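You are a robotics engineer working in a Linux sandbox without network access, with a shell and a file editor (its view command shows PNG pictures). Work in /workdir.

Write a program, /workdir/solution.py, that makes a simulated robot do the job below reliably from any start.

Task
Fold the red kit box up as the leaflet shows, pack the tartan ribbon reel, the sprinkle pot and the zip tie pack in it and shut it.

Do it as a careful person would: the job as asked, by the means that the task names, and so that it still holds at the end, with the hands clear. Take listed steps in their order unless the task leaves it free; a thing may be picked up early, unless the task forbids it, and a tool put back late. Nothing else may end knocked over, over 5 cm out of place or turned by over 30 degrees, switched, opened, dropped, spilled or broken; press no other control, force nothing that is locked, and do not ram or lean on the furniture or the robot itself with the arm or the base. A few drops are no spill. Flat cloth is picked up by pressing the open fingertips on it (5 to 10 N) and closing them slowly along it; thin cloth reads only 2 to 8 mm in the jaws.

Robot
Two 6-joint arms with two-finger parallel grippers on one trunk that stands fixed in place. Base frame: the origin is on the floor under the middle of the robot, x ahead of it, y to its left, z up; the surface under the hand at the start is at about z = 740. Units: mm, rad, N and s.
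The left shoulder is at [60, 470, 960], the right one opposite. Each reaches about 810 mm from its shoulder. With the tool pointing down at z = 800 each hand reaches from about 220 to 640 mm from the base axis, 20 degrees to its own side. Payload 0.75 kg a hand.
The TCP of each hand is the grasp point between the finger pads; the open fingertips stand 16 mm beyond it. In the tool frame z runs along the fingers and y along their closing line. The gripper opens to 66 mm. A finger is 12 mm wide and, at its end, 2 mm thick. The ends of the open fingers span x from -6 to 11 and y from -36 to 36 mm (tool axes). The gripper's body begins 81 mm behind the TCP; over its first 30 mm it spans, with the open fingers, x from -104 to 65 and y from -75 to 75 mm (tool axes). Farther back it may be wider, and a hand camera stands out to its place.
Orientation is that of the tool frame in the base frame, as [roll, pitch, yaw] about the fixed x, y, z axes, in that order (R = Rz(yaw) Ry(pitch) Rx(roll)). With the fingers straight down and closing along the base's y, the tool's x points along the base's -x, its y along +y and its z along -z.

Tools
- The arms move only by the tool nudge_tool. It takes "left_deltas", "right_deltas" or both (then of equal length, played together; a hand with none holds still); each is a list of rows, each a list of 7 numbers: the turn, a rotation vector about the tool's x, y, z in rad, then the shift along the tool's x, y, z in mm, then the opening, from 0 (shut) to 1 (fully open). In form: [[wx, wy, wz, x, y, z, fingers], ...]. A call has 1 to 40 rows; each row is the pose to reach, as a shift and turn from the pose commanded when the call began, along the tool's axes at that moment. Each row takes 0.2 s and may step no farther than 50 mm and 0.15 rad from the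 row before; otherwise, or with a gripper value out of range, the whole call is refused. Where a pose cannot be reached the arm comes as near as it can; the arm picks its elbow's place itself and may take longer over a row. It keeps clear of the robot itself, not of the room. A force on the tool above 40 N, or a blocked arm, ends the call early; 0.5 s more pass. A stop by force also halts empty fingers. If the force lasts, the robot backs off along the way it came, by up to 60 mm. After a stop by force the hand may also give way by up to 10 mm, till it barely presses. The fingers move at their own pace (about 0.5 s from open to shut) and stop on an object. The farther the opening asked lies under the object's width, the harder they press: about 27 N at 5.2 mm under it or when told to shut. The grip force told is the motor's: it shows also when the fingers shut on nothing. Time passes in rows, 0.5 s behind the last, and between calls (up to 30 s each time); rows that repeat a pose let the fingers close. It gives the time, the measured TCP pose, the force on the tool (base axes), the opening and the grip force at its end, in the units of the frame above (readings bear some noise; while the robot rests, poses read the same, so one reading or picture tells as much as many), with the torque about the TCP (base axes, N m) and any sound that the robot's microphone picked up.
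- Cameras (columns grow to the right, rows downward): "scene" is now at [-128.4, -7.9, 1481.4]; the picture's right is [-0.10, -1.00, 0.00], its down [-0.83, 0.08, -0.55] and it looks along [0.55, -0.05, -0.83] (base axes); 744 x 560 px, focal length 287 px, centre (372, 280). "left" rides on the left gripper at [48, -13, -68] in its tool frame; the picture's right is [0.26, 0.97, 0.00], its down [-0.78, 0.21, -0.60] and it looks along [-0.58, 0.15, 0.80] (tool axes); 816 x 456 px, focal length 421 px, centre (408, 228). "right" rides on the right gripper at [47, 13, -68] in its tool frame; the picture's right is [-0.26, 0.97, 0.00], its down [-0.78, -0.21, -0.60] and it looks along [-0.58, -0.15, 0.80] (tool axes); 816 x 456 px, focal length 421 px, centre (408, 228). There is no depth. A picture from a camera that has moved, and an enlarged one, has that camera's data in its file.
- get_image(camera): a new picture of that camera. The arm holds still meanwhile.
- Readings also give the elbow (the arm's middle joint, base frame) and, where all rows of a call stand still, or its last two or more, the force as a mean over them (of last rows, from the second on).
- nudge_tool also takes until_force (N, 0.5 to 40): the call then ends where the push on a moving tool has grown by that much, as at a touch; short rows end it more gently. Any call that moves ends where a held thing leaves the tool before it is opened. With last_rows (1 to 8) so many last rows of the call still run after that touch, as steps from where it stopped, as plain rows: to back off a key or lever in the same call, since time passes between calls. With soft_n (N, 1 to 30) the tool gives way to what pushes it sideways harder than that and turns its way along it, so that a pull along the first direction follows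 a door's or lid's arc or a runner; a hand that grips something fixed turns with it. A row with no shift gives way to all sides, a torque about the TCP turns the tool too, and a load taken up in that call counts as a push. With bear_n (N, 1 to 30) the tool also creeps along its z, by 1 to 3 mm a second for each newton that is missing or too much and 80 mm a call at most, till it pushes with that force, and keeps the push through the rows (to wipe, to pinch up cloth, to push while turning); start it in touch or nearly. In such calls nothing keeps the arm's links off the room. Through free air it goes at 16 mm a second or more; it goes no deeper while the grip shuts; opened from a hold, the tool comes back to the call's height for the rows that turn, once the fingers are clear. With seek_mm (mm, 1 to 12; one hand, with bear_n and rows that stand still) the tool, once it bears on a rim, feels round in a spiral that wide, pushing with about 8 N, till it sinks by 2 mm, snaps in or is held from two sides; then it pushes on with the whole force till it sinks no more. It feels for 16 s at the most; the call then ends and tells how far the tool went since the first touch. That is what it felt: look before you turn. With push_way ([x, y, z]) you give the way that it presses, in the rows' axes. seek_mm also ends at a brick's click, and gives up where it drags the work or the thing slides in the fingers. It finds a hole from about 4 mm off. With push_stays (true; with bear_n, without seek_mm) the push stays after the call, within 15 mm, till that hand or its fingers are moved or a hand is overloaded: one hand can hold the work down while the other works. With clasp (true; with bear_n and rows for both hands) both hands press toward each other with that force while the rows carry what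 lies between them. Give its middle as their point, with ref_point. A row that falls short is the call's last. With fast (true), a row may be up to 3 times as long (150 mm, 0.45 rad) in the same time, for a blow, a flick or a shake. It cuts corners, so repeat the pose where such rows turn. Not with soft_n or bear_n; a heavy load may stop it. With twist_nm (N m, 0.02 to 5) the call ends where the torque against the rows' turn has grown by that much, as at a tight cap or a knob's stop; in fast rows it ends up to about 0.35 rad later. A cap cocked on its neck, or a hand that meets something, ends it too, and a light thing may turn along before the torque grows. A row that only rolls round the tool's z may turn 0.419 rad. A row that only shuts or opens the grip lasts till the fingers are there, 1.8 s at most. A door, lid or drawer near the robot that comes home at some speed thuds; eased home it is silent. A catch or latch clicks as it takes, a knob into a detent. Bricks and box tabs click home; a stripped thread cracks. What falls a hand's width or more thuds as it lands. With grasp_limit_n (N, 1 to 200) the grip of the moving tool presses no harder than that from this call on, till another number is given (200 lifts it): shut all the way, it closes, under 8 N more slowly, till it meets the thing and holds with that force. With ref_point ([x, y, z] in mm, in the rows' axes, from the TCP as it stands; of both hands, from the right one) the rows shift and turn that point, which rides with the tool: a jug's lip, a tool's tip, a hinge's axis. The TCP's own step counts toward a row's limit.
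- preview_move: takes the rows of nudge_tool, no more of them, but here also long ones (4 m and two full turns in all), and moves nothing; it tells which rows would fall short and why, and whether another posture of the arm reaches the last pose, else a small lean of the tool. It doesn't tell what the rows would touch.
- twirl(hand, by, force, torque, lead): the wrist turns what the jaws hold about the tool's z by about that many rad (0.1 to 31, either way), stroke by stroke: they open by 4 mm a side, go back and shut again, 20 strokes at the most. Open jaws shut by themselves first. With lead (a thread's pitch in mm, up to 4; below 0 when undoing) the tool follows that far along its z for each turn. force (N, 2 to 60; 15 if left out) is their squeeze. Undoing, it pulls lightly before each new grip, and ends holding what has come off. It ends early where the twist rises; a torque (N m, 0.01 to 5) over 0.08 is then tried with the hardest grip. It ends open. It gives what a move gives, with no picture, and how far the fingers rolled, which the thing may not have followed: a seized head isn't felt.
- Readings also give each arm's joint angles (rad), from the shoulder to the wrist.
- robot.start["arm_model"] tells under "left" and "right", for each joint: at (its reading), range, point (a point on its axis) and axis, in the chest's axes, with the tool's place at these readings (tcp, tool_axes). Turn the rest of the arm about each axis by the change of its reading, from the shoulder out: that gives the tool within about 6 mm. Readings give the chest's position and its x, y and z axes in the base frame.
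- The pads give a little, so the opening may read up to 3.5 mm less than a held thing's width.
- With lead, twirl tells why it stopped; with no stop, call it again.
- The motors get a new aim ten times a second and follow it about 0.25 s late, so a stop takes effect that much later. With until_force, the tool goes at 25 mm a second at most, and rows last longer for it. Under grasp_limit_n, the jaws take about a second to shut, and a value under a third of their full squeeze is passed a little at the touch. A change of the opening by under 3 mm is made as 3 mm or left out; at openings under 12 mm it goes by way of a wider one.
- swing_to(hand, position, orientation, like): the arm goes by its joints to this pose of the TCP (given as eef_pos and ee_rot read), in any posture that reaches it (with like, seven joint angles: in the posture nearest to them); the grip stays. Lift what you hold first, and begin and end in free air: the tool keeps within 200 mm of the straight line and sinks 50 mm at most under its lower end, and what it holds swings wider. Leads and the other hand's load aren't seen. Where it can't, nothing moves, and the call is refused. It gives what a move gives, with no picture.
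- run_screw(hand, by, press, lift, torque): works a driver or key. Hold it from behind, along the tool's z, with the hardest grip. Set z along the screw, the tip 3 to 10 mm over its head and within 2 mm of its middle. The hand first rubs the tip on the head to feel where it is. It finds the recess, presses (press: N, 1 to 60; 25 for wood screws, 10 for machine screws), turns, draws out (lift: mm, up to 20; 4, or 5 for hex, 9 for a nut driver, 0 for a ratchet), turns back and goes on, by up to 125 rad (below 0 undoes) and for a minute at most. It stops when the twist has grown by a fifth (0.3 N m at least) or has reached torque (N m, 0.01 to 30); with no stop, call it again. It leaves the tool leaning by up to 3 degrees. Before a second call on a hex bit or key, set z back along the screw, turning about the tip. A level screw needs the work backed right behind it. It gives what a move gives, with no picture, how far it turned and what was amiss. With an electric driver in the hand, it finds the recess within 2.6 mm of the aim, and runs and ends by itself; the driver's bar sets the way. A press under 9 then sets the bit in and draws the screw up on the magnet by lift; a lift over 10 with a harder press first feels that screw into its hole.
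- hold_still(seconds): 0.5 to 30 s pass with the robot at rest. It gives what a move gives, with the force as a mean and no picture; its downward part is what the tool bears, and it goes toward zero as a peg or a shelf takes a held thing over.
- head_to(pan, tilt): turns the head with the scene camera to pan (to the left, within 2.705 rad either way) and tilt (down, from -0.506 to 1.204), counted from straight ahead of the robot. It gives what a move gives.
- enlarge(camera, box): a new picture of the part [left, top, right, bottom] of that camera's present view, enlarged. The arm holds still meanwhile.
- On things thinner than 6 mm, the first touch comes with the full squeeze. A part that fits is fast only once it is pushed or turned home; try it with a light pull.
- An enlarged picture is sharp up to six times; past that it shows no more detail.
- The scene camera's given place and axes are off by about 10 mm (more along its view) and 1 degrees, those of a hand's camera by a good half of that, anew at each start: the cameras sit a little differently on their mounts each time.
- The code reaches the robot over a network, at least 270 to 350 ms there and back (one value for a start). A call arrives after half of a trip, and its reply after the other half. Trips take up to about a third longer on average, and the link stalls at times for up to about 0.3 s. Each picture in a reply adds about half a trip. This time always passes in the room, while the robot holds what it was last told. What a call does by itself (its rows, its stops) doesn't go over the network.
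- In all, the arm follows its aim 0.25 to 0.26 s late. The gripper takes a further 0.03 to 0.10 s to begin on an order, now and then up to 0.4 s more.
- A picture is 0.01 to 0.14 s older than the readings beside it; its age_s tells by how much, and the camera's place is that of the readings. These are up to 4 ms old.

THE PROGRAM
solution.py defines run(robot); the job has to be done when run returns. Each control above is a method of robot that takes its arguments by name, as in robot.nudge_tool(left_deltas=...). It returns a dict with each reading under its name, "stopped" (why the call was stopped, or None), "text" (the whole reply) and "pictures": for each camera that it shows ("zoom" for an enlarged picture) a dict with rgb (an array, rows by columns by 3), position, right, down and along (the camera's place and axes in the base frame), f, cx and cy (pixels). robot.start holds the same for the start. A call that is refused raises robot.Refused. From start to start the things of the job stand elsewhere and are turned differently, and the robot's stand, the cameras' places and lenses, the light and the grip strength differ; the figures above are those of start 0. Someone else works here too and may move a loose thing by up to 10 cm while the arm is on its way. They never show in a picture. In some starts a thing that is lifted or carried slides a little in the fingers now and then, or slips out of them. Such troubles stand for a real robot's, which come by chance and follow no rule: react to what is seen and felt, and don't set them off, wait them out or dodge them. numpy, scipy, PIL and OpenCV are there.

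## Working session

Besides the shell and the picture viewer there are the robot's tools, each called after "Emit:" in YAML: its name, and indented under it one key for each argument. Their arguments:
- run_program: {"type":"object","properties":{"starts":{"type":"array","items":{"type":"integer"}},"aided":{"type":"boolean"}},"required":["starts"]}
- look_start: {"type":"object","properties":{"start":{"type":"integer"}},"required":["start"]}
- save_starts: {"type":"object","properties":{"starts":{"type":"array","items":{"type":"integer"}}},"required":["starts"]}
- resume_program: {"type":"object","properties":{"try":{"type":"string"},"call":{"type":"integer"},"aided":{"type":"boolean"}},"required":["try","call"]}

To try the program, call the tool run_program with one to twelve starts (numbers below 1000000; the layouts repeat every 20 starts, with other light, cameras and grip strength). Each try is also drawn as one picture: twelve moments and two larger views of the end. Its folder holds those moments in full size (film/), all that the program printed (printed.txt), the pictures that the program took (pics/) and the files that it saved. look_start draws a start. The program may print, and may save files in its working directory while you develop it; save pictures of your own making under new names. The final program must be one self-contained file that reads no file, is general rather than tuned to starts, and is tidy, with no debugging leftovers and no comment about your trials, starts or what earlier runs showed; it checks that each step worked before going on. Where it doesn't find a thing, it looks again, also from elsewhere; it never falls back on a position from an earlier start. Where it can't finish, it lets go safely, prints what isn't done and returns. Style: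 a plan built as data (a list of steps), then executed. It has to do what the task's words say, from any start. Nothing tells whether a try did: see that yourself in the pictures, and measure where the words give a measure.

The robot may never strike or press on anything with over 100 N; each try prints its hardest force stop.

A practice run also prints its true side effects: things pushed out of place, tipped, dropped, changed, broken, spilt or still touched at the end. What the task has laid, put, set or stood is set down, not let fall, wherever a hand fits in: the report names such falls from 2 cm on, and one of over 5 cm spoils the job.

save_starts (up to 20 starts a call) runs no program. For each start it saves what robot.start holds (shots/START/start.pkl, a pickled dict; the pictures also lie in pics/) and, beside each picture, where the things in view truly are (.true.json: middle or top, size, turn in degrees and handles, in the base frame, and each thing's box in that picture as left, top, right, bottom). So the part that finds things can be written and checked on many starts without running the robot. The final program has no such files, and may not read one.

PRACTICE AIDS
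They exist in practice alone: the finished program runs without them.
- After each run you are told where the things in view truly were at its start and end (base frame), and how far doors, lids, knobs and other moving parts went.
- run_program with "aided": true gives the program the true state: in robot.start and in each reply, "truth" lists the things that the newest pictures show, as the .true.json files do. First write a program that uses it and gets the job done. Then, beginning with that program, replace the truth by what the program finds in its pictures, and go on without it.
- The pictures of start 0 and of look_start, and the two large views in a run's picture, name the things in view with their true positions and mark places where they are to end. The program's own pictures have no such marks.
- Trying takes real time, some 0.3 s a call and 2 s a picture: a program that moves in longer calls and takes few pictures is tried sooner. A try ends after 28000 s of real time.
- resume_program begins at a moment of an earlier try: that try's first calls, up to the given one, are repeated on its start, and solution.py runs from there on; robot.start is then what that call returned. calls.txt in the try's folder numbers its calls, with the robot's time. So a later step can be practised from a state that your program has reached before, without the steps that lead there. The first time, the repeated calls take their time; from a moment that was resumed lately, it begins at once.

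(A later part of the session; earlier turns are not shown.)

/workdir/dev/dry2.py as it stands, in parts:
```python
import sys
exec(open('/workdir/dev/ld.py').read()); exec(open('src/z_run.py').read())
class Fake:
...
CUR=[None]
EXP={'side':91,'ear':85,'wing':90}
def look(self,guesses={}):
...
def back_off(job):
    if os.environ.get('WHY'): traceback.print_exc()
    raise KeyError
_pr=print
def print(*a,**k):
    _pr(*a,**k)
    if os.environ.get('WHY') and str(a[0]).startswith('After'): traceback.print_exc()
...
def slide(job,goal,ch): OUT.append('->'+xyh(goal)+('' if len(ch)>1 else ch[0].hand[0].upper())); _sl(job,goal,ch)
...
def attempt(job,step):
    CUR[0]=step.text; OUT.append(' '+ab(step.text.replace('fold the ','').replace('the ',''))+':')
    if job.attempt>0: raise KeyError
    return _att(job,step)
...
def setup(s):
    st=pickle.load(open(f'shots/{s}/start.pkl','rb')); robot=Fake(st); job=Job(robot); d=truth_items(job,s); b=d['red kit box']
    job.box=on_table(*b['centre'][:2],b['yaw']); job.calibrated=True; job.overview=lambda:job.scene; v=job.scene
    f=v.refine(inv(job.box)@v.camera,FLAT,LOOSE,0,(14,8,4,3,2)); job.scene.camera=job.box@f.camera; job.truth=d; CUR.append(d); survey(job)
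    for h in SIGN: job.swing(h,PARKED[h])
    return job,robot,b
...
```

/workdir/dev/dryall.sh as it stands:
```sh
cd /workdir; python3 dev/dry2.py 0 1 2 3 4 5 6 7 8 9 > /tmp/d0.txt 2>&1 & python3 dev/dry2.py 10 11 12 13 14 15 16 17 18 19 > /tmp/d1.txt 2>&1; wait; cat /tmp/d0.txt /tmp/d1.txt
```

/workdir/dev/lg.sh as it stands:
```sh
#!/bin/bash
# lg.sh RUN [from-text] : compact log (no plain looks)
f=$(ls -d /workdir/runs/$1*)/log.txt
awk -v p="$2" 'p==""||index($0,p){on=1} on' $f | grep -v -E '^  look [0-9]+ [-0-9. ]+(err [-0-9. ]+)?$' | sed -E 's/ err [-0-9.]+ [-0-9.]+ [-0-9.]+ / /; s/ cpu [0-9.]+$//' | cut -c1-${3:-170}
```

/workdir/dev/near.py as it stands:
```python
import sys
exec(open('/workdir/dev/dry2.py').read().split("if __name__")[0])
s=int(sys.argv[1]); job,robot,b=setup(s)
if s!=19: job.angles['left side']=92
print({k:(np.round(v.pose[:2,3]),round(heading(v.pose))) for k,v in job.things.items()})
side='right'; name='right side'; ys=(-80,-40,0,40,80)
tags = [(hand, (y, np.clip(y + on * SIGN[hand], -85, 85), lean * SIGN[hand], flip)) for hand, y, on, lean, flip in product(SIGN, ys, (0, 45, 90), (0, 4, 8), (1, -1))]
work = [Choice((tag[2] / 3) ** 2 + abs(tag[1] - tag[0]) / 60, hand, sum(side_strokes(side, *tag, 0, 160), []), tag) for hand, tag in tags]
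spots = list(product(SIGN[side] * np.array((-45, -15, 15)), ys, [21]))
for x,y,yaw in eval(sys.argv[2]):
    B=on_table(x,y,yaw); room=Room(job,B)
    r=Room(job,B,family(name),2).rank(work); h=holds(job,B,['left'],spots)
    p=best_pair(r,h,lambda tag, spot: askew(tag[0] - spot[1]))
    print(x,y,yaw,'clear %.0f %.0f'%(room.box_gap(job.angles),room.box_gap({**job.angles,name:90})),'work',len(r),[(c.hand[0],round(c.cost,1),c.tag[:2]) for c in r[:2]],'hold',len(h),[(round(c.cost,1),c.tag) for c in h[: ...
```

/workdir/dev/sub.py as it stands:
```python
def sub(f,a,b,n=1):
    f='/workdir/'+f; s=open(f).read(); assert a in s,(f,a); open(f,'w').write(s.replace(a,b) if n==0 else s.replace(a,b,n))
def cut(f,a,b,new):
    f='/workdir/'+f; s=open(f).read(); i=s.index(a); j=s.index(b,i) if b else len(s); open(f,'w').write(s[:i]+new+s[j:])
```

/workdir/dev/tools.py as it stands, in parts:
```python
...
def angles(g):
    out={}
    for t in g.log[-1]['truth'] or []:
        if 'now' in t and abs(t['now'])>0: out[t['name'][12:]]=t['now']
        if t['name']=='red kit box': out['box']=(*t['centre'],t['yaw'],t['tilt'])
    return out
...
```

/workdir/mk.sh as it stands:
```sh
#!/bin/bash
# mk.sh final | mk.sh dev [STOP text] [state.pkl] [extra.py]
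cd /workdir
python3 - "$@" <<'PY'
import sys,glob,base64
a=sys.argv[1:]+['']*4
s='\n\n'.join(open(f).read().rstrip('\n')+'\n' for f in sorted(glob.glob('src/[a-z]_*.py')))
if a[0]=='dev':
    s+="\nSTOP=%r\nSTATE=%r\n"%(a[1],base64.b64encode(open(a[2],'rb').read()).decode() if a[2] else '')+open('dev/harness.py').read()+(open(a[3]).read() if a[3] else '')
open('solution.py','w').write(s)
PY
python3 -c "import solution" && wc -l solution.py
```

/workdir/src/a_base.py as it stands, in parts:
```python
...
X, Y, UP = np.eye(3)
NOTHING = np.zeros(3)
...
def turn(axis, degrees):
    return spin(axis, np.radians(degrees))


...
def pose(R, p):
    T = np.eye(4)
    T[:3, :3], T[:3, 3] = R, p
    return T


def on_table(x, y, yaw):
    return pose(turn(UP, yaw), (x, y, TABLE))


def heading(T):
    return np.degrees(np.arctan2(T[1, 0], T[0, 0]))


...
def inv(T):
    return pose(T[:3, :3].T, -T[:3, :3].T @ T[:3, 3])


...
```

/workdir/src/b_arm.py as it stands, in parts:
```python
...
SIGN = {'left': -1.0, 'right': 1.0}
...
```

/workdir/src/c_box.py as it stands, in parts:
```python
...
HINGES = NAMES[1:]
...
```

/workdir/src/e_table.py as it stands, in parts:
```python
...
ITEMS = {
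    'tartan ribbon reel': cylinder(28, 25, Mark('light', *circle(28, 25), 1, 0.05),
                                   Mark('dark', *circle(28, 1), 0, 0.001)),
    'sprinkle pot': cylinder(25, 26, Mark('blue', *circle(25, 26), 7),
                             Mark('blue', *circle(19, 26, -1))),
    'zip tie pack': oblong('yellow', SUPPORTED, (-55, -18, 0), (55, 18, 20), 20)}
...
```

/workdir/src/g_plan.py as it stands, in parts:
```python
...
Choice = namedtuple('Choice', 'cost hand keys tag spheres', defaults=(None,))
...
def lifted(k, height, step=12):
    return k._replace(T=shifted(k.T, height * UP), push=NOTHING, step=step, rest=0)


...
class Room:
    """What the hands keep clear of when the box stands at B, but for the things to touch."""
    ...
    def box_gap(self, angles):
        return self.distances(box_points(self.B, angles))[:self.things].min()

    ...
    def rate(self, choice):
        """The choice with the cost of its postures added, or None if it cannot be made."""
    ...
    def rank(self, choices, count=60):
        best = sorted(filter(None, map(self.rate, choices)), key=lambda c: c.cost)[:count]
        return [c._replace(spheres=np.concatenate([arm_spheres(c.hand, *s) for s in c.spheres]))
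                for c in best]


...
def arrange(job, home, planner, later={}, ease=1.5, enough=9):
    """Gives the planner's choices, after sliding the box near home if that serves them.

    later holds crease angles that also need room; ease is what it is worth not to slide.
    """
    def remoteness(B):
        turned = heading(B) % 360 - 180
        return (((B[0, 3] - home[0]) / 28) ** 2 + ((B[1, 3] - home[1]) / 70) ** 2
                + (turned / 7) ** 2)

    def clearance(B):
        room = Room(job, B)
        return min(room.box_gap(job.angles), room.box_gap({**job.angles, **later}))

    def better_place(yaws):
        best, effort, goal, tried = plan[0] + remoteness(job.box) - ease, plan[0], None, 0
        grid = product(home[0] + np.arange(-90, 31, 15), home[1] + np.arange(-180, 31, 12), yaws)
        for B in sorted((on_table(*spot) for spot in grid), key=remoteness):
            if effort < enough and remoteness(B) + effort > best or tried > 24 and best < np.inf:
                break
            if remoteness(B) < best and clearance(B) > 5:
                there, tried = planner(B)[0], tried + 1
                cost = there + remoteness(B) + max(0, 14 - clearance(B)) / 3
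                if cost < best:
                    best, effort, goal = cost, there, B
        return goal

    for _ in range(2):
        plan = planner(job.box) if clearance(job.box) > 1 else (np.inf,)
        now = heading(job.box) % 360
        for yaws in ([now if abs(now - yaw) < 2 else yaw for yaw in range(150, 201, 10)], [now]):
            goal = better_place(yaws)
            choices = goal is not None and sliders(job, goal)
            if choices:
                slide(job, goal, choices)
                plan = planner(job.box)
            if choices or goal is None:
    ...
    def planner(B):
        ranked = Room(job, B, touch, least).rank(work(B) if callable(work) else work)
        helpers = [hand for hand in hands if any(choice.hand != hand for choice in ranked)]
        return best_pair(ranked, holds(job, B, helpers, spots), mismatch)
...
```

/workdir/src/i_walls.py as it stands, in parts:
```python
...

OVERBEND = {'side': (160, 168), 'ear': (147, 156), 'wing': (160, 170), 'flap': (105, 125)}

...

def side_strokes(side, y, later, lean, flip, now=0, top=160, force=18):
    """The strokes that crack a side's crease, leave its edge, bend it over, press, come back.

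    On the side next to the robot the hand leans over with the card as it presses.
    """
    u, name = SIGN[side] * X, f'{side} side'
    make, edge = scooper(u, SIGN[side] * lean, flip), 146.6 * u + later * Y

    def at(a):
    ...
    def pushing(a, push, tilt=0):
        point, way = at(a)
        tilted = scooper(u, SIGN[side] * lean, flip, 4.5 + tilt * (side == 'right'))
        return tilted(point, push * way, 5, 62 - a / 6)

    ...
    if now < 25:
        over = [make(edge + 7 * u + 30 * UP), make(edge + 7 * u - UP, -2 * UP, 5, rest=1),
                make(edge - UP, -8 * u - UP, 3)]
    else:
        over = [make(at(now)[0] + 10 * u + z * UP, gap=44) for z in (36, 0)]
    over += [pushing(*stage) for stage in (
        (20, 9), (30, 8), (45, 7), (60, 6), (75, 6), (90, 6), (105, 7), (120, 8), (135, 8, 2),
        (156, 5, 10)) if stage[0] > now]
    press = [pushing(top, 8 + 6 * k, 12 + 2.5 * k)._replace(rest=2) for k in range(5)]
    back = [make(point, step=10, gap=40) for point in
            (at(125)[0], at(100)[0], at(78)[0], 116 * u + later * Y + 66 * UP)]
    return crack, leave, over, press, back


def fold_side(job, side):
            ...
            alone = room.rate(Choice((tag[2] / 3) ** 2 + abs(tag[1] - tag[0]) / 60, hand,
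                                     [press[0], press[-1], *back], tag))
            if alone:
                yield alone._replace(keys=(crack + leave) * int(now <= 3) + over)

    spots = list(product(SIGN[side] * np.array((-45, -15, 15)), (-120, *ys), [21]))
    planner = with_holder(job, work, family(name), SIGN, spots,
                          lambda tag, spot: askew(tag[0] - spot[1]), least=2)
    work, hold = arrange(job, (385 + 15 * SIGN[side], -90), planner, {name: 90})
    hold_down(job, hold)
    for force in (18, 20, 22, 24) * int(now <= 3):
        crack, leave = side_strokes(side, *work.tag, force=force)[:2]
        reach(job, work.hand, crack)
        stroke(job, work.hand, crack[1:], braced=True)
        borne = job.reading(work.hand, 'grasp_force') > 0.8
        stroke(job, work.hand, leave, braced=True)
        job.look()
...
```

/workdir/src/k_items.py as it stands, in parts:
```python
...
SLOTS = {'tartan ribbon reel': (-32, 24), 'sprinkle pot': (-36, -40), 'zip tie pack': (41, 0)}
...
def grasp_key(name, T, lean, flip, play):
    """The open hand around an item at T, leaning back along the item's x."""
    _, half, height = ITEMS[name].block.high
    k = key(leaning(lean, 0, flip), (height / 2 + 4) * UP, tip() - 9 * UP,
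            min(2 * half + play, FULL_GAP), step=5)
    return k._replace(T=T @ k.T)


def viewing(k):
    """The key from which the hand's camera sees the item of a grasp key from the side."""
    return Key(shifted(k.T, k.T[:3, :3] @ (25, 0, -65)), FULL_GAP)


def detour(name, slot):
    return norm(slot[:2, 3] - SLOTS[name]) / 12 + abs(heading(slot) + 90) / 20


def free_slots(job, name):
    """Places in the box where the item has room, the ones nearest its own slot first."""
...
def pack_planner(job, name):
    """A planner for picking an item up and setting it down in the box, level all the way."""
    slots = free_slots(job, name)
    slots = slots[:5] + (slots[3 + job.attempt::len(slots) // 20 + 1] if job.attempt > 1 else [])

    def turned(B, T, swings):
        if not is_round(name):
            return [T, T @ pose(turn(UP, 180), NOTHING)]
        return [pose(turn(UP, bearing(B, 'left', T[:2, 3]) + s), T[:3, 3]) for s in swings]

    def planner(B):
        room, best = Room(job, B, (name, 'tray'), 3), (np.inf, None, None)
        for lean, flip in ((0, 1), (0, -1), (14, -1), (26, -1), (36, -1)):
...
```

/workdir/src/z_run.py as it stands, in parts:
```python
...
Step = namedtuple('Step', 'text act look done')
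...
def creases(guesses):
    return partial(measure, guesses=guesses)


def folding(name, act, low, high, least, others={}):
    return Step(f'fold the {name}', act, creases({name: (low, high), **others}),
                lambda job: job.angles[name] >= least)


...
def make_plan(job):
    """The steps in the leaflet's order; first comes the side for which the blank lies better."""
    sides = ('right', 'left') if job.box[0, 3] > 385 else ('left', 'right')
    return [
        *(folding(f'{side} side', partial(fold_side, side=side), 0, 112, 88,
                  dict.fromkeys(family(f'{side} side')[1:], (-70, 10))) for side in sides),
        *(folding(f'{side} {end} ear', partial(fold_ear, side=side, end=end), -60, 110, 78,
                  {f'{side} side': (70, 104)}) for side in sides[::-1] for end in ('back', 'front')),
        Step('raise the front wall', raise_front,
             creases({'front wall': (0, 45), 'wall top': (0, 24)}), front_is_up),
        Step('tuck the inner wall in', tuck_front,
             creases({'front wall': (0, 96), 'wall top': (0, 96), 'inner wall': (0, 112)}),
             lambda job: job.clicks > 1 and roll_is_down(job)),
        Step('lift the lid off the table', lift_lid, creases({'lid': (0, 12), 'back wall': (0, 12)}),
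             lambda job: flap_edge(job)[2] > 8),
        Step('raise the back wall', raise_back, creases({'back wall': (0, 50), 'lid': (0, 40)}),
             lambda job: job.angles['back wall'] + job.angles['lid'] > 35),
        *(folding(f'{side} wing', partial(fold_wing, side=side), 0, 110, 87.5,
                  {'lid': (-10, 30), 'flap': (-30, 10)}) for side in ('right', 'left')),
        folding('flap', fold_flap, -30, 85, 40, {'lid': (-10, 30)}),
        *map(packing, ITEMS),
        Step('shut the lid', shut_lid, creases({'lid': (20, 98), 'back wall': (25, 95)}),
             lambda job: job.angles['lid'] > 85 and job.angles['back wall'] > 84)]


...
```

```bash
cd /workdir && python3 - <<'EOF'
exec(open('dev/sub.py').read())
sub('src/i_walls.py',"'side': (160, 168)","'side': (164, 168)")
sub('src/i_walls.py',"pushing(top, 8 + 6 * k, 12 + 2.5 * k)._replace(rest=2) for k in range(5)]","pushing(top, 8 + 5 * k, 12 + 2.5 * k)._replace(rest=2) for k in range(4)]")
sub('src/i_walls.py',"now=0, top=160, force=18","now=0, top=164, force=18")
sub('src/z_run.py','''def folding(name, act, low, high, least, others={}):
    return Step(f'fold the {name}', act, creases({name: (low, high), **others}),
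                lambda job: job.angles[name] >= least)''','''def folding(name, act, low, high, least, others={}):
    """A crease is done at its least angle, or a degree under that for each try made."""
    return Step(f'fold the {name}', act, creases({name: (low, high), **others}),
                lambda job: job.angles[name] >= least - job.attempt)''')
sub('src/z_run.py',"0, 112, 88,","0, 112, 92,")
sub('src/z_run.py',"-60, 110, 78,","-60, 110, 79,")
sub('src/z_run.py',"0, 110, 87.5,","0, 110, 88.5,")
sub('src/z_run.py',"-30, 85, 40,","-30, 85, 41,")
EOF
sed -i "s/EXP={'side':91/EXP={'side':94/" dev/dry2.py
time dev/dryall.sh | cut -c1-260
```

```text
bash: dev/dryall.sh: Permission denied

real	0m0.002s
user	0m0.002s
sys	0m0.000s
```

```bash
cd /workdir && time bash dev/dryall.sh | cut -c1-260; ./mk.sh dev
```

```text
0 321,-69,160  ls:->370,-90,180r3 rs:->400,-90,180Rr2 rbe:r2 rfe:l1 lbe:r3 lfe:->370,-90,180Rl7 rfw:l1 tiwi:l5 llot:r2 rbw:r3 rw:r2 lw:r2 f:r2 ptrr:->335,-70,180Rl2 psp:l1 pztp:l5 sl:r2 | t 768 calls 189 looks 59 cpu 14 
1 410,-230,165  rs:->400,-174,180r3 ls:->370,-174,180Rr2 lbe:->385,-174,190r4 lfe:l6 rbe:r3 rfe:->385,-174,180l9 rfw:l6 tiwi:->345,-102,180Rl7 llot:->380,-90,180Rr2 rbw:r3 rw:r2 lw:r3 f:r2 ptrr:->335,-70,180Rl2 psp:l1 pztp:l5 sl:r2 | t 806 calls 207 looks 65 c
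2 318,-115,197  ls:->370,-90,180r3 rs:->400,-162,180Rr2[7s] rbe:r3 rfe:l4 lbe:r7 lfe:->370,-90,180Rl7 rfw:l1 tiwi:l5 llot:r2 rbw:r3 rw:r2 lw:r2 f:r2 ptrr:->335,-70,180Rl2 psp:l1 pztp:l5 sl:r2 | t 775 calls 190 looks 59 cpu 17 
3 358,-177,163  ls:->370,-162,180r3 rs:->400,-162,180Rr2 rbe:r3 rfe:l4 lbe:r5 lfe:->340,-174,180Rl7 rfw:l2 tiwi:->360,-90,180Rl5 llot:r1 rbw:r3 rw:r1 lw:r2 f:r1 ptrr:l4 psp:l3 pztp:l7 sl:r2 | t 752 calls 187 looks 59 cpu 14 
Trying to fold the right side: the hands find no postures for it.
4 290,-155,166  ls:->325,-150,180r3 rs: | t 77 calls 21 looks 6 cpu 18 FAIL
5 429,-118,186  rs:->400,-126,180r3 ls:->370,-126,180Rr3 lbe:r4 lfe:->340,-126,180Rl5 rbe:->370,-126,180Rr6 rfe:->385,-126,180Rl2 rfw:l3 tiwi:->360,-90,180Rl4 llot:r1 rbw:r3 rw:r1 lw:r2 f:r1 ptrr:l4 psp:l3 pztp:l7 sl:r2 | t 809 calls 199 looks 63 cpu 19 
6 360,-143,159  ls:->370,-150,180r3 rs:->400,-150,180Rr2 rbe:r3 rfe:l3 lbe:r4 lfe:->340,-150,180Rl7 rfw:l2 tiwi:->360,-90,180Rl4 llot:r1 rbw:r3 rw:r1 lw:r2 f:r1 ptrr:l4 psp:l3 pztp:l7 sl:r2 | t 751 calls 186 looks 59 cpu 15 
7 400,-136,180  rs:r4 ls:->370,-90,180Rr3 lbe:r3 lfe:l6 rbe:r6 rfe:->385,-90,180Rl2 rfw:l1 tiwi:l4 llot:r2 rbw:r4 rw:r2 lw:r3 f:r2 ptrr:->335,-70,180Rl3 psp:l1 pztp:l5 sl:r2 | t 739 calls 181 looks 57 cpu 12 
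8 327,-245,183  ls:->370,-234,180r3 rs:->400,-234,180Rr4 rbe:r5 rfe:->370,-234,170l6 lbe:->400,-234,180r7 lfe:->370,-234,170r6[7s] rfw:->345,-246,180l8 tiwi:->285,-138,180Rl7 llot:->380,-138,180Rr5 rbw:r5 rw:r5 lw:r5 f:r5 ptrr:->320,-130,180Rl5 psp:l3 pztp:->3
9 407,-102,212  rs:->400,-114,180r3[6s] ls:->370,-114,180Rr3 lbe:r4 lfe:->355,-114,180Rl5 rbe:->370,-114,180Rr6 rfe:->385,-114,180Rl2 rfw:l2 tiwi:->360,-90,180Rl4 llot:r1 rbw:r3 rw:r1 lw:r2 f:r1 ptrr:l4 psp:l3 pztp:l7 sl:r2 | t 797 calls 199 looks 63 cpu 20 
10 380,-127,177  ls:r4 rs:->400,-90,180r2 rbe:r2 rfe:l1 lbe:r3 lfe:->370,-90,180Rl7 rfw:l1 tiwi:l5 llot:r2 rbw:r3 rw:r2 lw:r2 f:r2 ptrr:->335,-70,180Rl2 psp:l1 pztp:l5 sl:r2 | t 739 calls 180 looks 57 cpu 12 
11 304,-124,161  ls:->370,-138,180r3 rs:->400,-138,180Rr3 rbe:r2 rfe:l2 lbe:r4 lfe:->340,-126,180Rl6 rfw:l3 tiwi:->360,-90,180Rl4 llot:r1 rbw:r3 rw:r1 lw:r2 f:r1 ptrr:l6 psp:l3 pztp:l7 sl:r2 | t 770 calls 188 looks 59 cpu 16 
Trying to pack the zip tie pack: the hands find no postures for it.
12 331,-275,170  ls:->370,-222,180r3 rs:->400,-222,180Rr4 rbe:r5 rfe:->400,-210,180Rl5 lbe:->400,-222,180Rr7 lfe:->355,-222,170r5[8s] rfw:->360,-222,180l6 tiwi:->315,-126,180Rl6 llot:->380,-114,180Rr3 rbw:r4 rw:r3 lw:r4 f:r3 ptrr:->320,-106,180Rl3 psp:l3 pztp:
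13 331,-87,160  ls:->370,-90,180r3 rs:->400,-90,180Rr2 rbe:r2 rfe:l1 lbe:r3 lfe:->370,-90,180Rl7 rfw:l4 tiwi:l5 llot:r2 rbw:r3 rw:r2 lw:r2 f:r2 ptrr:->335,-70,180Rl2 psp:l1 pztp:l5 sl:r2 | t 773 calls 188 looks 59 cpu 13 
14 374,-83,180  ls:r4 rs:->400,-90,180Rr2 rbe:r2 rfe:l1 lbe:r3 lfe:->370,-90,180Rl7 rfw:l2 tiwi:l5 llot:r2 rbw:r3 rw:r2 lw:r2 f:r2 ptrr:->335,-70,180Rl2 psp:l1 pztp:l5 sl:r2 | t 757 calls 182 looks 57 cpu 11 
15 375,-118,195  ls:->370,-114,180r3 rs:->400,-126,180Rr3 rbe:r2 rfe:l1 lbe:r4 lfe:->355,-114,180Rl6 rfw:l3 tiwi:->360,-90,180Rl4 llot:r1 rbw:r3 rw:r1 lw:r2 f:r1 ptrr:l4 psp:l3 pztp:l7 sl:r2 | t 768 calls 187 looks 59 cpu 13 
16 358,-45,155  ls:->370,-90,180r3 rs:->400,-90,180Rr2 rbe:r2 rfe:l1 lbe:r3 lfe:->370,-90,180Rl7 rfw:l1 tiwi:l5 llot:r2 rbw:r3 rw:r2 lw:r2 f:r2 ptrr:->335,-70,180Rl2 psp:l1 pztp:l5 sl:r2 | t 767 calls 190 looks 59 cpu 14 
17 292,-130,151  ls:->355,-162,180r3[5s] rs:->400,-126,190r4[6s] rbe:r2 rfe:->385,-162,180l3[5s] lbe:->370,-114,180Rr4 lfe:->340,-126,180Rl6 rfw:l3 tiwi:->360,-90,180Rl4 llot:r1 rbw:r3 rw:r1 lw:r2 f:r1 ptrr:l3 psp:l3 pztp:l7 sl:r2 | t 800 calls 200 looks 63 cp
18 416,-93,151  rs:->400,-90,180r2 ls:->370,-90,180Rr3 lbe:r3 lfe:l6 rbe:r6 rfe:->385,-90,180Rl2 rfw:l1 tiwi:l4 llot:r2 rbw:r4 rw:r2 lw:r3 f:r2 ptrr:->335,-70,180Rl2 psp:l1 pztp:l5 sl:r2 | t 764 calls 189 looks 59 cpu 15 
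Trying to pack the zip tie pack: the hands find no postures for it.
19 439,-287,179  rs:->400,-234,179Rr3 ls:r4 lbe:r7 lfe:->355,-234,170r6[7s] rbe:->370,-234,180r9 rfe:->370,-234,170l6 rfw:->360,-234,180l6 tiwi:->285,-138,180Rl7 llot:->365,-126,180Rr4 rbw:r4 rw:r4 lw:r4 f:r4 ptrr:->335,-130,180Rl5 psp:l4 pztp: | t 711 calls 1
2294 solution.py
real	3m18.224s
user	6m22.317s
sys	0m0.832s
```

```bash
cd /workdir && python3 dev/near.py 4 "[(x,y,yaw) for x in (355,370,385) for y in (-150,-170) for yaw in (160,170,180,190,200)]" 2>&1 | sed 's/np.int64//g;s/np.float64//g' | cut -c1-170; grep -h "^12\|^19" /tmp/d1.txt | cut -c150-
```

```text
{'platform': (array([0., 0.]), 0), 0: (array([0., 0.]), 0), 'leaflet': (array([ 529., -245.]), 11), 'tray': (array([416., 176.]), 6)}
355 -150 160 clear -6 -6 work 3 [('l', (12.4), (-80, (-85.0))), ('l', (12.4), (-80, (-85.0)))] hold 77 [((0.4), [(15.0), -80])] pair inf
355 -150 170 clear 15 15 work 0 [] hold 79 [((0.3), [(15.0), -80])] pair inf
355 -150 180 clear 21 21 work 0 [] hold 77 [((0.3), [(15.0), -80])] pair inf
355 -150 190 clear 22 22 work 0 [] hold 77 [((0.3), [(15.0), -80])] pair inf
355 -150 200 clear -13 -13 work 0 [] hold 76 [((0.3), [(15.0), -80])] pair inf
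355 -170 160 clear -4 -4 work 3 [('l', (13.6), (-80, (-85.0))), ('l', (13.6), (-80, (-85.0)))] hold 46 [((0.8), [(15.0), -80])] pair inf
355 -170 170 clear 12 12 work 0 [] hold 56 [((0.7), [(15.0), -80])] pair inf
355 -170 180 clear 35 35 work 0 [] hold 59 [((0.6), [(15.0), -80])] pair inf
355 -170 190 clear 26 26 work 0 [] hold 56 [((0.5), [(15.0), -80])] pair inf
355 -170 200 clear -11 -11 work 0 [] hold 53 [((0.5), [(15.0), -80])] pair inf
370 -150 160 clear -10 -10 work 28 [('r', (0.0), (-80, (-80.0))), ('r', (1.1), (-80, (-35.0)))] hold 67 [((0.6), [(15.0), -80])] pair inf
370 -150 170 clear -0 -0 work 0 [] hold 72 [((0.4), [(15.0), -80])] pair inf
370 -150 180 clear 20 20 work 0 [] hold 69 [((0.3), [(15.0), -80])] pair inf
370 -150 190 clear 8 8 work 0 [] hold 73 [((0.3), [(15.0), -80])] pair inf
370 -150 200 clear -20 -20 work 0 [] hold 72 [((0.3), [(15.0), -80])] pair inf
370 -170 160 clear -15 -15 work 18 [('r', (0.0), (-80, (-80.0))), ('r', (1.1), (-80, (-35.0)))] hold 40 [((0.9), [(15.0), -80])] pair inf
370 -170 170 clear -1 -1 work 0 [] hold 51 [((0.8), [(15.0), -80])] pair inf
370 -170 180 clear 20 20 work 0 [] hold 50 [((0.7), [(15.0), -80])] pair inf
370 -170 190 clear 11 11 work 0 [] hold 54 [((0.7), [(15.0), -80])] pair inf
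370 -170 200 clear -18 -18 work 0 [] hold 54 [((0.7), [(15.0), -80])] pair inf
385 -150 160 clear -17 -17 work 50 [('r', (0.0), (-80, (-80.0))), ('r', (0.0), (-40, (-40.0)))] hold 51 [((0.7), [(15.0), -80])] pair 15.7
385 -150 170 clear -6 -6 work 41 [('r', (0.6), (-80, (-80.0))), ('r', (1.3), (-80, (-35.0)))] hold 65 [((0.6), [(15.0), -80])] pair 12.1
385 -150 180 clear 5 5 work 0 [] hold 65 [((0.5), [(15.0), -80])] pair inf
385 -150 190 clear -3 -3 work 7 [('r', (2.5), (80, (80.0))), ('r', (2.7), (80, (85.0)))] hold 65 [((0.4), [(15.0), -80])] pair 17.6
385 -150 200 clear -24 -24 work 2 [('r', (2.2), (40, (40.0))), ('r', (7.0), (0, (0.0)))] hold 62 [((0.4), [(15.0), -80])] pair 16.5
385 -170 160 clear -24 -24 work 29 [('r', (0.0), (-80, (-80.0))), ('r', (0.0), (-40, (-40.0)))] hold 32 [((1.0), [(15.0), -80])] pair 19.6
385 -170 170 clear -8 -8 work 24 [('r', (0.6), (-80, (-80.0))), ('r', (1.3), (-80, (-35.0)))] hold 41 [((0.8), [(15.0), -80])] pair 13.8
385 -170 180 clear 6 6 work 0 [] hold 49 [((0.8), [(15.0), -80])] pair inf
385 -170 190 clear -1 -1 work 6 [('r', (3.1), (80, (80.0))), ('r', (3.3), (80, (85.0)))] hold 48 [((0.7), [(15.0), -80])] pair inf
385 -170 200 clear -23 -23 work 1 [('r', (7.8), (0, (0.0)))] hold 51 [((0.8), [(15.0), -80])] pair 19.7
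180l6 tiwi:->315,-126,180Rl6 llot:->380,-114,180Rr3 rbw:r4 rw:r3 lw:r4 f:r3 ptrr:->320,-106,180Rl3 psp:l3 pztp: | t 753 calls 194 looks 61 cpu 37 FAIL
,-138,180Rl7 llot:->365,-126,180Rr4 rbw:r4 rw:r4 lw:r4 f:r4 ptrr:->335,-130,180Rl5 psp:l4 pztp: | t 711 calls 186 looks 59 cpu 30 FAIL
```

View /workdir/shots/4/pics/000_scene.png

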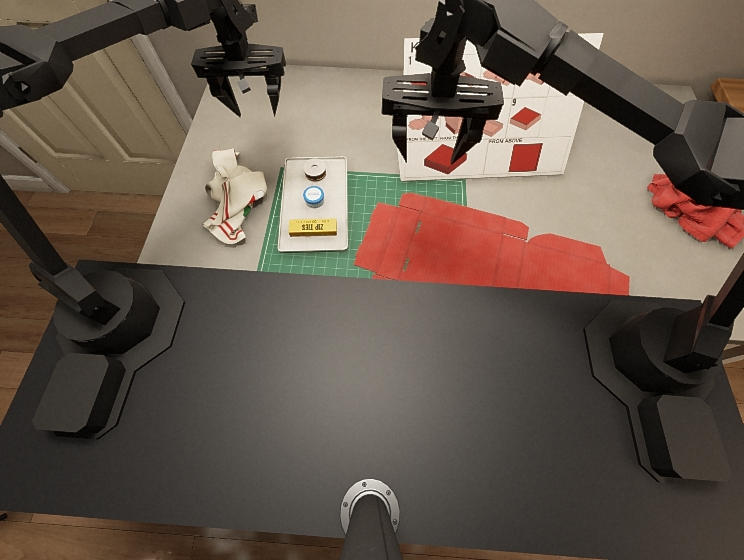

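```bash
cd /workdir && dev/lg.sh 074_start44 "RIGHT SIDE" 170 | head -14; echo; grep -n "RIGHT SIDE" -A22 runs/074_start48/log.txt | cut -c1-260 | grep -v "  look" | head -24; grep -n "RIGHT SIDE" -A22 runs/074_start59/log.txt | cut -c1-260 | grep -v "  look"| head -24; grep -h "calib " runs/074_start4[48]/log.txt runs/074_start59/log.txt
```

```text
FOLD THE RIGHT SIDE try 0 call 88 t 210
  slide 88 340 -150 179.1 -> 400 -138 179.1 ['r(0,30)']
  look 94 340 -151 179.1 lbe?-30/-45
  look 98 393 -138 177.9 lfe?-46/-32 lbe?-30/-45
  look 100 399 -136 178.7 lfe?-46/-30 lbe?-30/-45
  plan 101 r 1.6 (-80,10,0,-1) l 1.8 (-15,-80)
  look 103 398 -137 178.9 lfe?-46/-33 lbe?-30/-45
  look 106 399 -137 179.0 lfe?-46/-32 lbe?-30/-45
  look 111 399 -137 179.1 rs?0/6 lfe?-46/-32 lbe?-30/-45
  look 118 402 -137 179.6 rs=97/96 rfe=-45/-44 rbe=-45/-44 lfe?-46/-32 lbe?-30/-42
FOLD THE RIGHT BACK EAR try 0 call 118 t 308
  plan 118 r 0.8 None l 0.9 (0,-55)
  look 121 402 -137 179.7 lfe?-46/-34 lbe?-30/-42
  look 124 402 -138 179.8 lfe?-46/-33 lbe?-30/-42

31:FOLD THE RIGHT SIDE try 0 call 143 t 322
32-  slide 143 370 -237 179.9 -> 385 -222 190.0 ['l(55,-180)', 'r(-55,230)']
36-  plan 154 r 4.1 (-40,5,0,-1) l 2.9 (-15,-80) cpu 8.5
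39-   # 161 ["right hand out of reach, approached as far as the arm can: row 5 (row 5: the arm would meet the robot's body; short by 8.0 mm and 0.0 rad)"]
40-  !! 161 Trying to fold the right side: a move ended early (out of reach).
41-   # 163 ["right hand out of reach, approached as far as the arm can: row 1 (row 1: the arm would meet the robot's body; short by 42.0 mm and 0.052 rad)"]
42-   # 164 ["right hand out of reach, approached as far as the arm can: row 1 (row 1: the arm would meet the robot's body; short by 45.0 mm and 0.0 rad)"]
43-   # 165 ["right hand out of reach, approached as far as the arm can: row 1 (row 1: the arm would meet the robot's body; short by 45.0 mm and 0.0 rad)"]
45:FOLD THE RIGHT SIDE try 1 call 170 t 389
46-  plan 170 r 2.8 (-40,5,0,-1) l 2.9 (-15,-80) cpu 6.8
49-   # 177 ["right hand out of reach, approached as far as the arm can: row 5 (row 5: the arm would meet the robot's body; short by 5.0 mm and 0.0 rad)"]
50-  !! 177 Trying to fold the right side: a move ended early (out of reach).
51-   # 179 ["right hand out of reach, approached as far as the arm can: row 1 (row 1: the arm would meet the robot's body; short by 43.0 mm and 0.07 rad)"]
52-   # 180 ["right hand out of reach, approached as far as the arm can: row 1 (row 1: the arm would meet the robot's body; short by 46.0 mm and 0.0 rad)"]
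53-   # 181 ["right hand out of reach, approached as far as the arm can: row 1 (row 1: the arm would meet the robot's body; short by 45.0 mm and 0.0 rad)"]
55:FOLD THE RIGHT SIDE try 2 call 186 t 436
56-  plan 186 r 2.1 (-40,5,0,-1) l 2.9 (-15,-80) cpu 7.0
60-   # 197 ['stopped in row 37 (right hand): the force on the tool passed its limit at 40 N (the readings are from after the stop); the commanded pose is now the measured one']
61-  !! 197 Trying to fold the right side: a move ended early (stopped in row 37 (right hand): the force on the tool passed its limit at 40 N (the readings are from after the stop); the commanded pose is now the measured one).
63:FOLD THE RIGHT SIDE try 3 call 204 t 500
64-  plan 204 r 1.5 (-80,10,0,-1) l 3.2 (15,-80) cpu 0.5
67-   # 211 ['stopped in row 21 (right hand): the force on the tool passed its limit at 41 N (the readings are from after the stop); the commanded pose is now the measured one']
68-  !! 211 Trying to fold the right side: a move ended early (stopped in row 21 (right hand): the force on the tool passed its limit at 41 N (the readings are from after the stop); the commanded pose is now the measured one).
70:FOLD THE RIGHT SIDE try 4 call 218 t 542
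21:FOLD THE RIGHT SIDE try 0 call 92 t 175
22-  slide 92 437 -286 178.7 -> 385 -234 190.0 ['l(55,-180)', 'r(-55,230)']
26-  plan 102 r 4.1 (-40,5,0,-1) l 3.1 (15,-80) cpu 9.2
29-   # 110 ["right hand out of reach, approached as far as the arm can: row 6 (row 6: the arm would meet the robot's body; short by 5.0 mm and 0.0 rad)"]
30-  !! 110 Trying to fold the right side: a move ended early (out of reach).
31-   # 112 ["right hand out of reach, approached as far as the arm can: row 1 (row 1: the arm would meet the robot's body; short by 47.0 mm and 0.07 rad)"]
32-   # 113 ['stopped in row 3 (right hand): the force on the tool passed its limit at 44 N (the readings are from after the stop); the commanded pose is now the measured one']
34:FOLD THE RIGHT SIDE try 1 call 119 t 260
35-  plan 119 r 1.6 (-40,5,0,-1) l 2.9 (15,-80) cpu 8.1
38-   # 126 ['stopped in row 14 (right hand): the force on the tool passed its limit at 40 N (the readings are from after the stop); the commanded pose is now the measured one']
39-  !! 126 Trying to fold the right side: a move ended early (stopped in row 14 (right hand): the force on the tool passed its limit at 40 N (the readings are from after the stop); the commanded pose is now the measured one).
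41:FOLD THE RIGHT SIDE try 2 call 133 t 308
42-  plan 133 r 1.4 (-40,5,0,-1) l 3.0 (15,-80) cpu 8.1
46-   # 144 ['stopped in row 37 (right hand): the force on the tool passed its limit at 40 N (the readings are from after the stop); the commanded pose is now the measured one']
47-  !! 144 Trying to fold the right side: a move ended early (stopped in row 37 (right hand): the force on the tool passed its limit at 40 N (the readings are from after the stop); the commanded pose is now the measured one).
49:FOLD THE RIGHT SIDE try 3 call 151 t 372
50-  slide 151 424 -224 188.1 -> 385 -234 180.0 ['l(55,-180)', 'r(-55,230)']
55-  plan 163 r 1.5 (-80,10,0,-1) l 3.1 (15,-80) cpu 3.6
58-   # 170 ['stopped in row 21 (right hand): the force on the tool passed its limit at 40 N (the readings are from after the stop); the commanded pose is now the measured one']
59-  !! 170 Trying to fold the right side: a move ended early (stopped in row 21 (right hand): the force on the tool passed its limit at 40 N (the readings are from after the stop); the commanded pose is now the measured one).
61:FOLD THE RIGHT SIDE try 4 call 177 t 432
62-  slide 177 416 -231 180.0 -> 385 -234 180.0 ['r(0,30)']
66-  plan 186 r 1.5 (-80,10,0,-1) l 3.1 (15,-80) cpu 3.5
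69-   # 194 ['stopped in row 21 (right hand): the force on the tool passed its limit at 46 N (the readings are from after the stop); the commanded pose is now the measured one']
  calib 0.78 ('l', [-0.1, -0.2, -0.1, 1.3, -1.3, 3.7], [1.4, 0.8, 0.6]) ('r', [-1.3, 0.1, 0.3, 1.8, -0.4, -1.4], [1.3, -0.4, 0.1]) ['platform', 0, 'leaflet', 'tray']
  calib 0.66 ('l', [0.1, 0.0, 0.1, 0.8, -0.8, -0.6], [1.3, 0.1, 0.9]) ('r', [-0.8, -0.3, 0.4, 1.7, 1.0, -1.5], [-0.8, 0.5, 0.6]) ['platform', 0, 'leaflet', 'tray']
  calib 0.66 ('l', [0.2, 0.6, -0.7, -1.2, 1.5, -0.8], [0.9, 0.1, 0.6]) ('r', [1.6, 0.5, -0.4, -4.0, 0.3, 1.0], [1.6, 0.4, 0.7]) ['platform', 0, 'leaflet', 'tray']
```

```bash
cd /workdir && cat > dev/zipdbg.py <<'EOF'
import sys
exec(open('/workdir/dev/dry2.py').read().split("if __name__")[0])
s=int(sys.argv[1]); job,robot,b=setup(s)
job.angles.update({'left side':float(sys.argv[2]),'right side':float(sys.argv[2]),'front wall':90,'wall top':82,'inner wall':98,'back wall':31,'lid':20,'flap':54,'left wing':90,'right wing':90})
for n in HINGES:
    if 'ear' in n: job.angles[n]=88
name='zip tie pack'
for n in list(ITEMS)[:2]:
    job.items.pop(n); job.packed[n]=ITEMS[n].block._replace(pose=pose(np.eye(3),(*SLOTS[n],3)))
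for x,y,yaw in eval(sys.argv[3]):
    B=on_table(x,y,yaw); job.box=B; room=Room(job,B,(name,'tray'),3); slots=free_slots(job,name); o=[]
    for lean,flip in ((0,1),(0,-1),(14,-1),(26,-1),(36,-1)):
        picks = room.rank([Choice((lean / 25) ** 2, 'left', [viewing(k), k], None) for T in [inv(B) @ job.items[name].pose,inv(B) @ job.items[name].pose@pose(turn(UP,180),NOTHING)] for k in [grasp_key(name, T, lean, flip, 22)]], 3)
        d=[]
        for i,slot in enumerate(slots):
            for T in (slot,slot@pose(turn(UP,180),NOTHING)):
                k=grasp_key(name,T,lean,flip,10); c=room.rate(Choice(detour(name,slot),'left',[lifted(k,72),k],None))
                if c: d.append((round(c.cost,1),i,slot[:2,3].round().tolist(),round(heading(slot))))
        o.append('%d/%d p%s d%d %s'%(lean,flip,[round(c.cost,1) for c in picks[:1]],len(d),sorted(d)[:1]))
    print(x,y,yaw,len(slots),'clear %.0f'%Room(job,B).box_gap(job.angles),*o,sep='\n   ')
EOF
python3 dev/zipdbg.py 19 94 "[(335,-130,180),(305,-130,180),(320,-130,170)]" | sed 's/np.float64//g'
```

```text
335
   -130
   180
   68
   clear 19
   0/1 p[] d0 []
   0/-1 p[] d0 []
   14/-1 p[] d1 [((9.2), 11, [41.0, -16.0], -90)]
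   26/-1 p[(2.4)] d4 [((4.0), 16, [33.0, -16.0], -90)]
   36/-1 p[(2.7)] d8 [((5.2), 5, [33.0, -8.0], -90)]
305
   -130
   180
   68
   clear 18
   0/1 p[] d0 []
   0/-1 p[] d0 []
   14/-1 p[] d4 [((6.5), 16, [33.0, -16.0], -90)]
   26/-1 p[(2.4)] d3 [((3.6), 1, [33.0, 0.0], -90)]
   36/-1 p[(2.7)] d2 [((5.3), 5, [33.0, -8.0], -90)]
320
   -130
   170
   68
   clear 11
   0/1 p[] d0 []
   0/-1 p[] d0 []
   14/-1 p[] d3 [((7.3), 16, [33.0, -16.0], -90)]
   26/-1 p[(2.4)] d5 [((3.9), 16, [33.0, -16.0], -90)]
   36/-1 p[(2.7)] d7 [((5.1), 5, [33.0, -8.0], -90)]
```

```bash
cd /workdir && python3 - <<'EOF'
exec(open('dev/sub.py').read())
sub('src/k_items.py','''    slots = free_slots(job, name)
    slots = slots[:5] + (slots[3 + job.attempt::len(slots) // 20 + 1] if job.attempt > 1 else [])
''','''    slots, near = free_slots(job, name), 5 if len(job.packed) < len(ITEMS) - 1 else 24
    slots = slots[:near] + slots[near + job.attempt::len(slots) // 20 + 1] * int(job.attempt > 1)
''')
sub('src/g_plan.py',"if remoteness(B) < best and clearance(B) > 5:","if remoteness(B) < best and clearance(B) > least + 4:")
sub('src/g_plan.py',"""    for _ in range(2):
        plan = planner(job.box) if clearance(job.box) > 1 else (np.inf,)""","""    least = 1 - 4 * job.attempt
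    for _ in range(2):
        plan = planner(job.box) if clearance(job.box) > least else (np.inf,)""")
sub('src/g_plan.py',"""    later holds crease angles that also need room; ease is what it is worth not to slide.
""","""    later holds crease angles that also need room; ease is what it is worth not to slide.
    With each try the box may come closer to the things around it.
""")
sub('src/i_walls.py',"(385 + 15 * SIGN[side], -90)","(384 + 14 * SIGN[side], -90)")
sub('dev/dry2.py',"if job.attempt>0: raise KeyError","if job.attempt>int(os.environ.get('TRIES',0)): raise KeyError")
sub('dev/dry2.py',"""    if os.environ.get('WHY'): traceback.print_exc()
    raise KeyError""","""    if os.environ.get('WHY'): traceback.print_exc()
    if job.attempt>=int(os.environ.get('TRIES',0)): raise KeyError
    CUR[0]='shut'""")
EOF
(TRIES=3 python3 dev/dry2.py 4 & python3 dev/dry2.py 12 19; wait) | cut -c1-400
```

```text
12 331,-275,170  ls:->370,-222,180r3 rs:->398,-222,180Rr4 rbe:r5 rfe:l6 lbe:r7 lfe:->355,-222,170r5[7s] rfw:->360,-222,180l6 tiwi:->315,-126,180Rl6 llot:->380,-114,180Rr3 rbw:r4 rw:r3 lw:r4 f:r3 ptrr:->320,-106,180Rl3 psp:l3 pztp:->335,-142,180Rl10 sl:r2 | t 802 calls 208 looks 65 cpu 22 
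19 439,-287,179  rs:->398,-234,179Rr4 ls:r4 lbe:r7 lfe:->355,-234,170r6[6s] rbe:->370,-234,180r9 rfe:->370,-234,170l6 rfw:->360,-234,180l6 tiwi:->285,-138,180Rl7 llot:->365,-126,180Rr4 rbw:r4 rw:r4 lw:r4 f:r4 ptrr:->335,-130,180Rl5 psp:l4 pztp:l10 sl:r2 | t 801 calls 208 looks 65 cpu 24 
Trying to fold the right side: the hands find no postures for it.
Trying to fold the right side: the hands find no postures for it.
4 290,-155,166  ls:->325,-150,180r3 rs: rs: rs:->383,-90,170r3[9s] rbe:->370,-150,180r6 rfe:->385,-138,180Rl1 lbe:r8 lfe:->340,-150,180Rl7 rfw:l3 tiwi:->360,-90,180Rl5 llot:r1 rbw:r3 rw:r1 lw:r2 f:r1 ptrr:l3 psp:l3 pztp:l7 sl:r2 | t 793 calls 199 looks 65 cpu 52 
```

```bash
cd /workdir && ./mk.sh dev
```

```text
2296 solution.py
```

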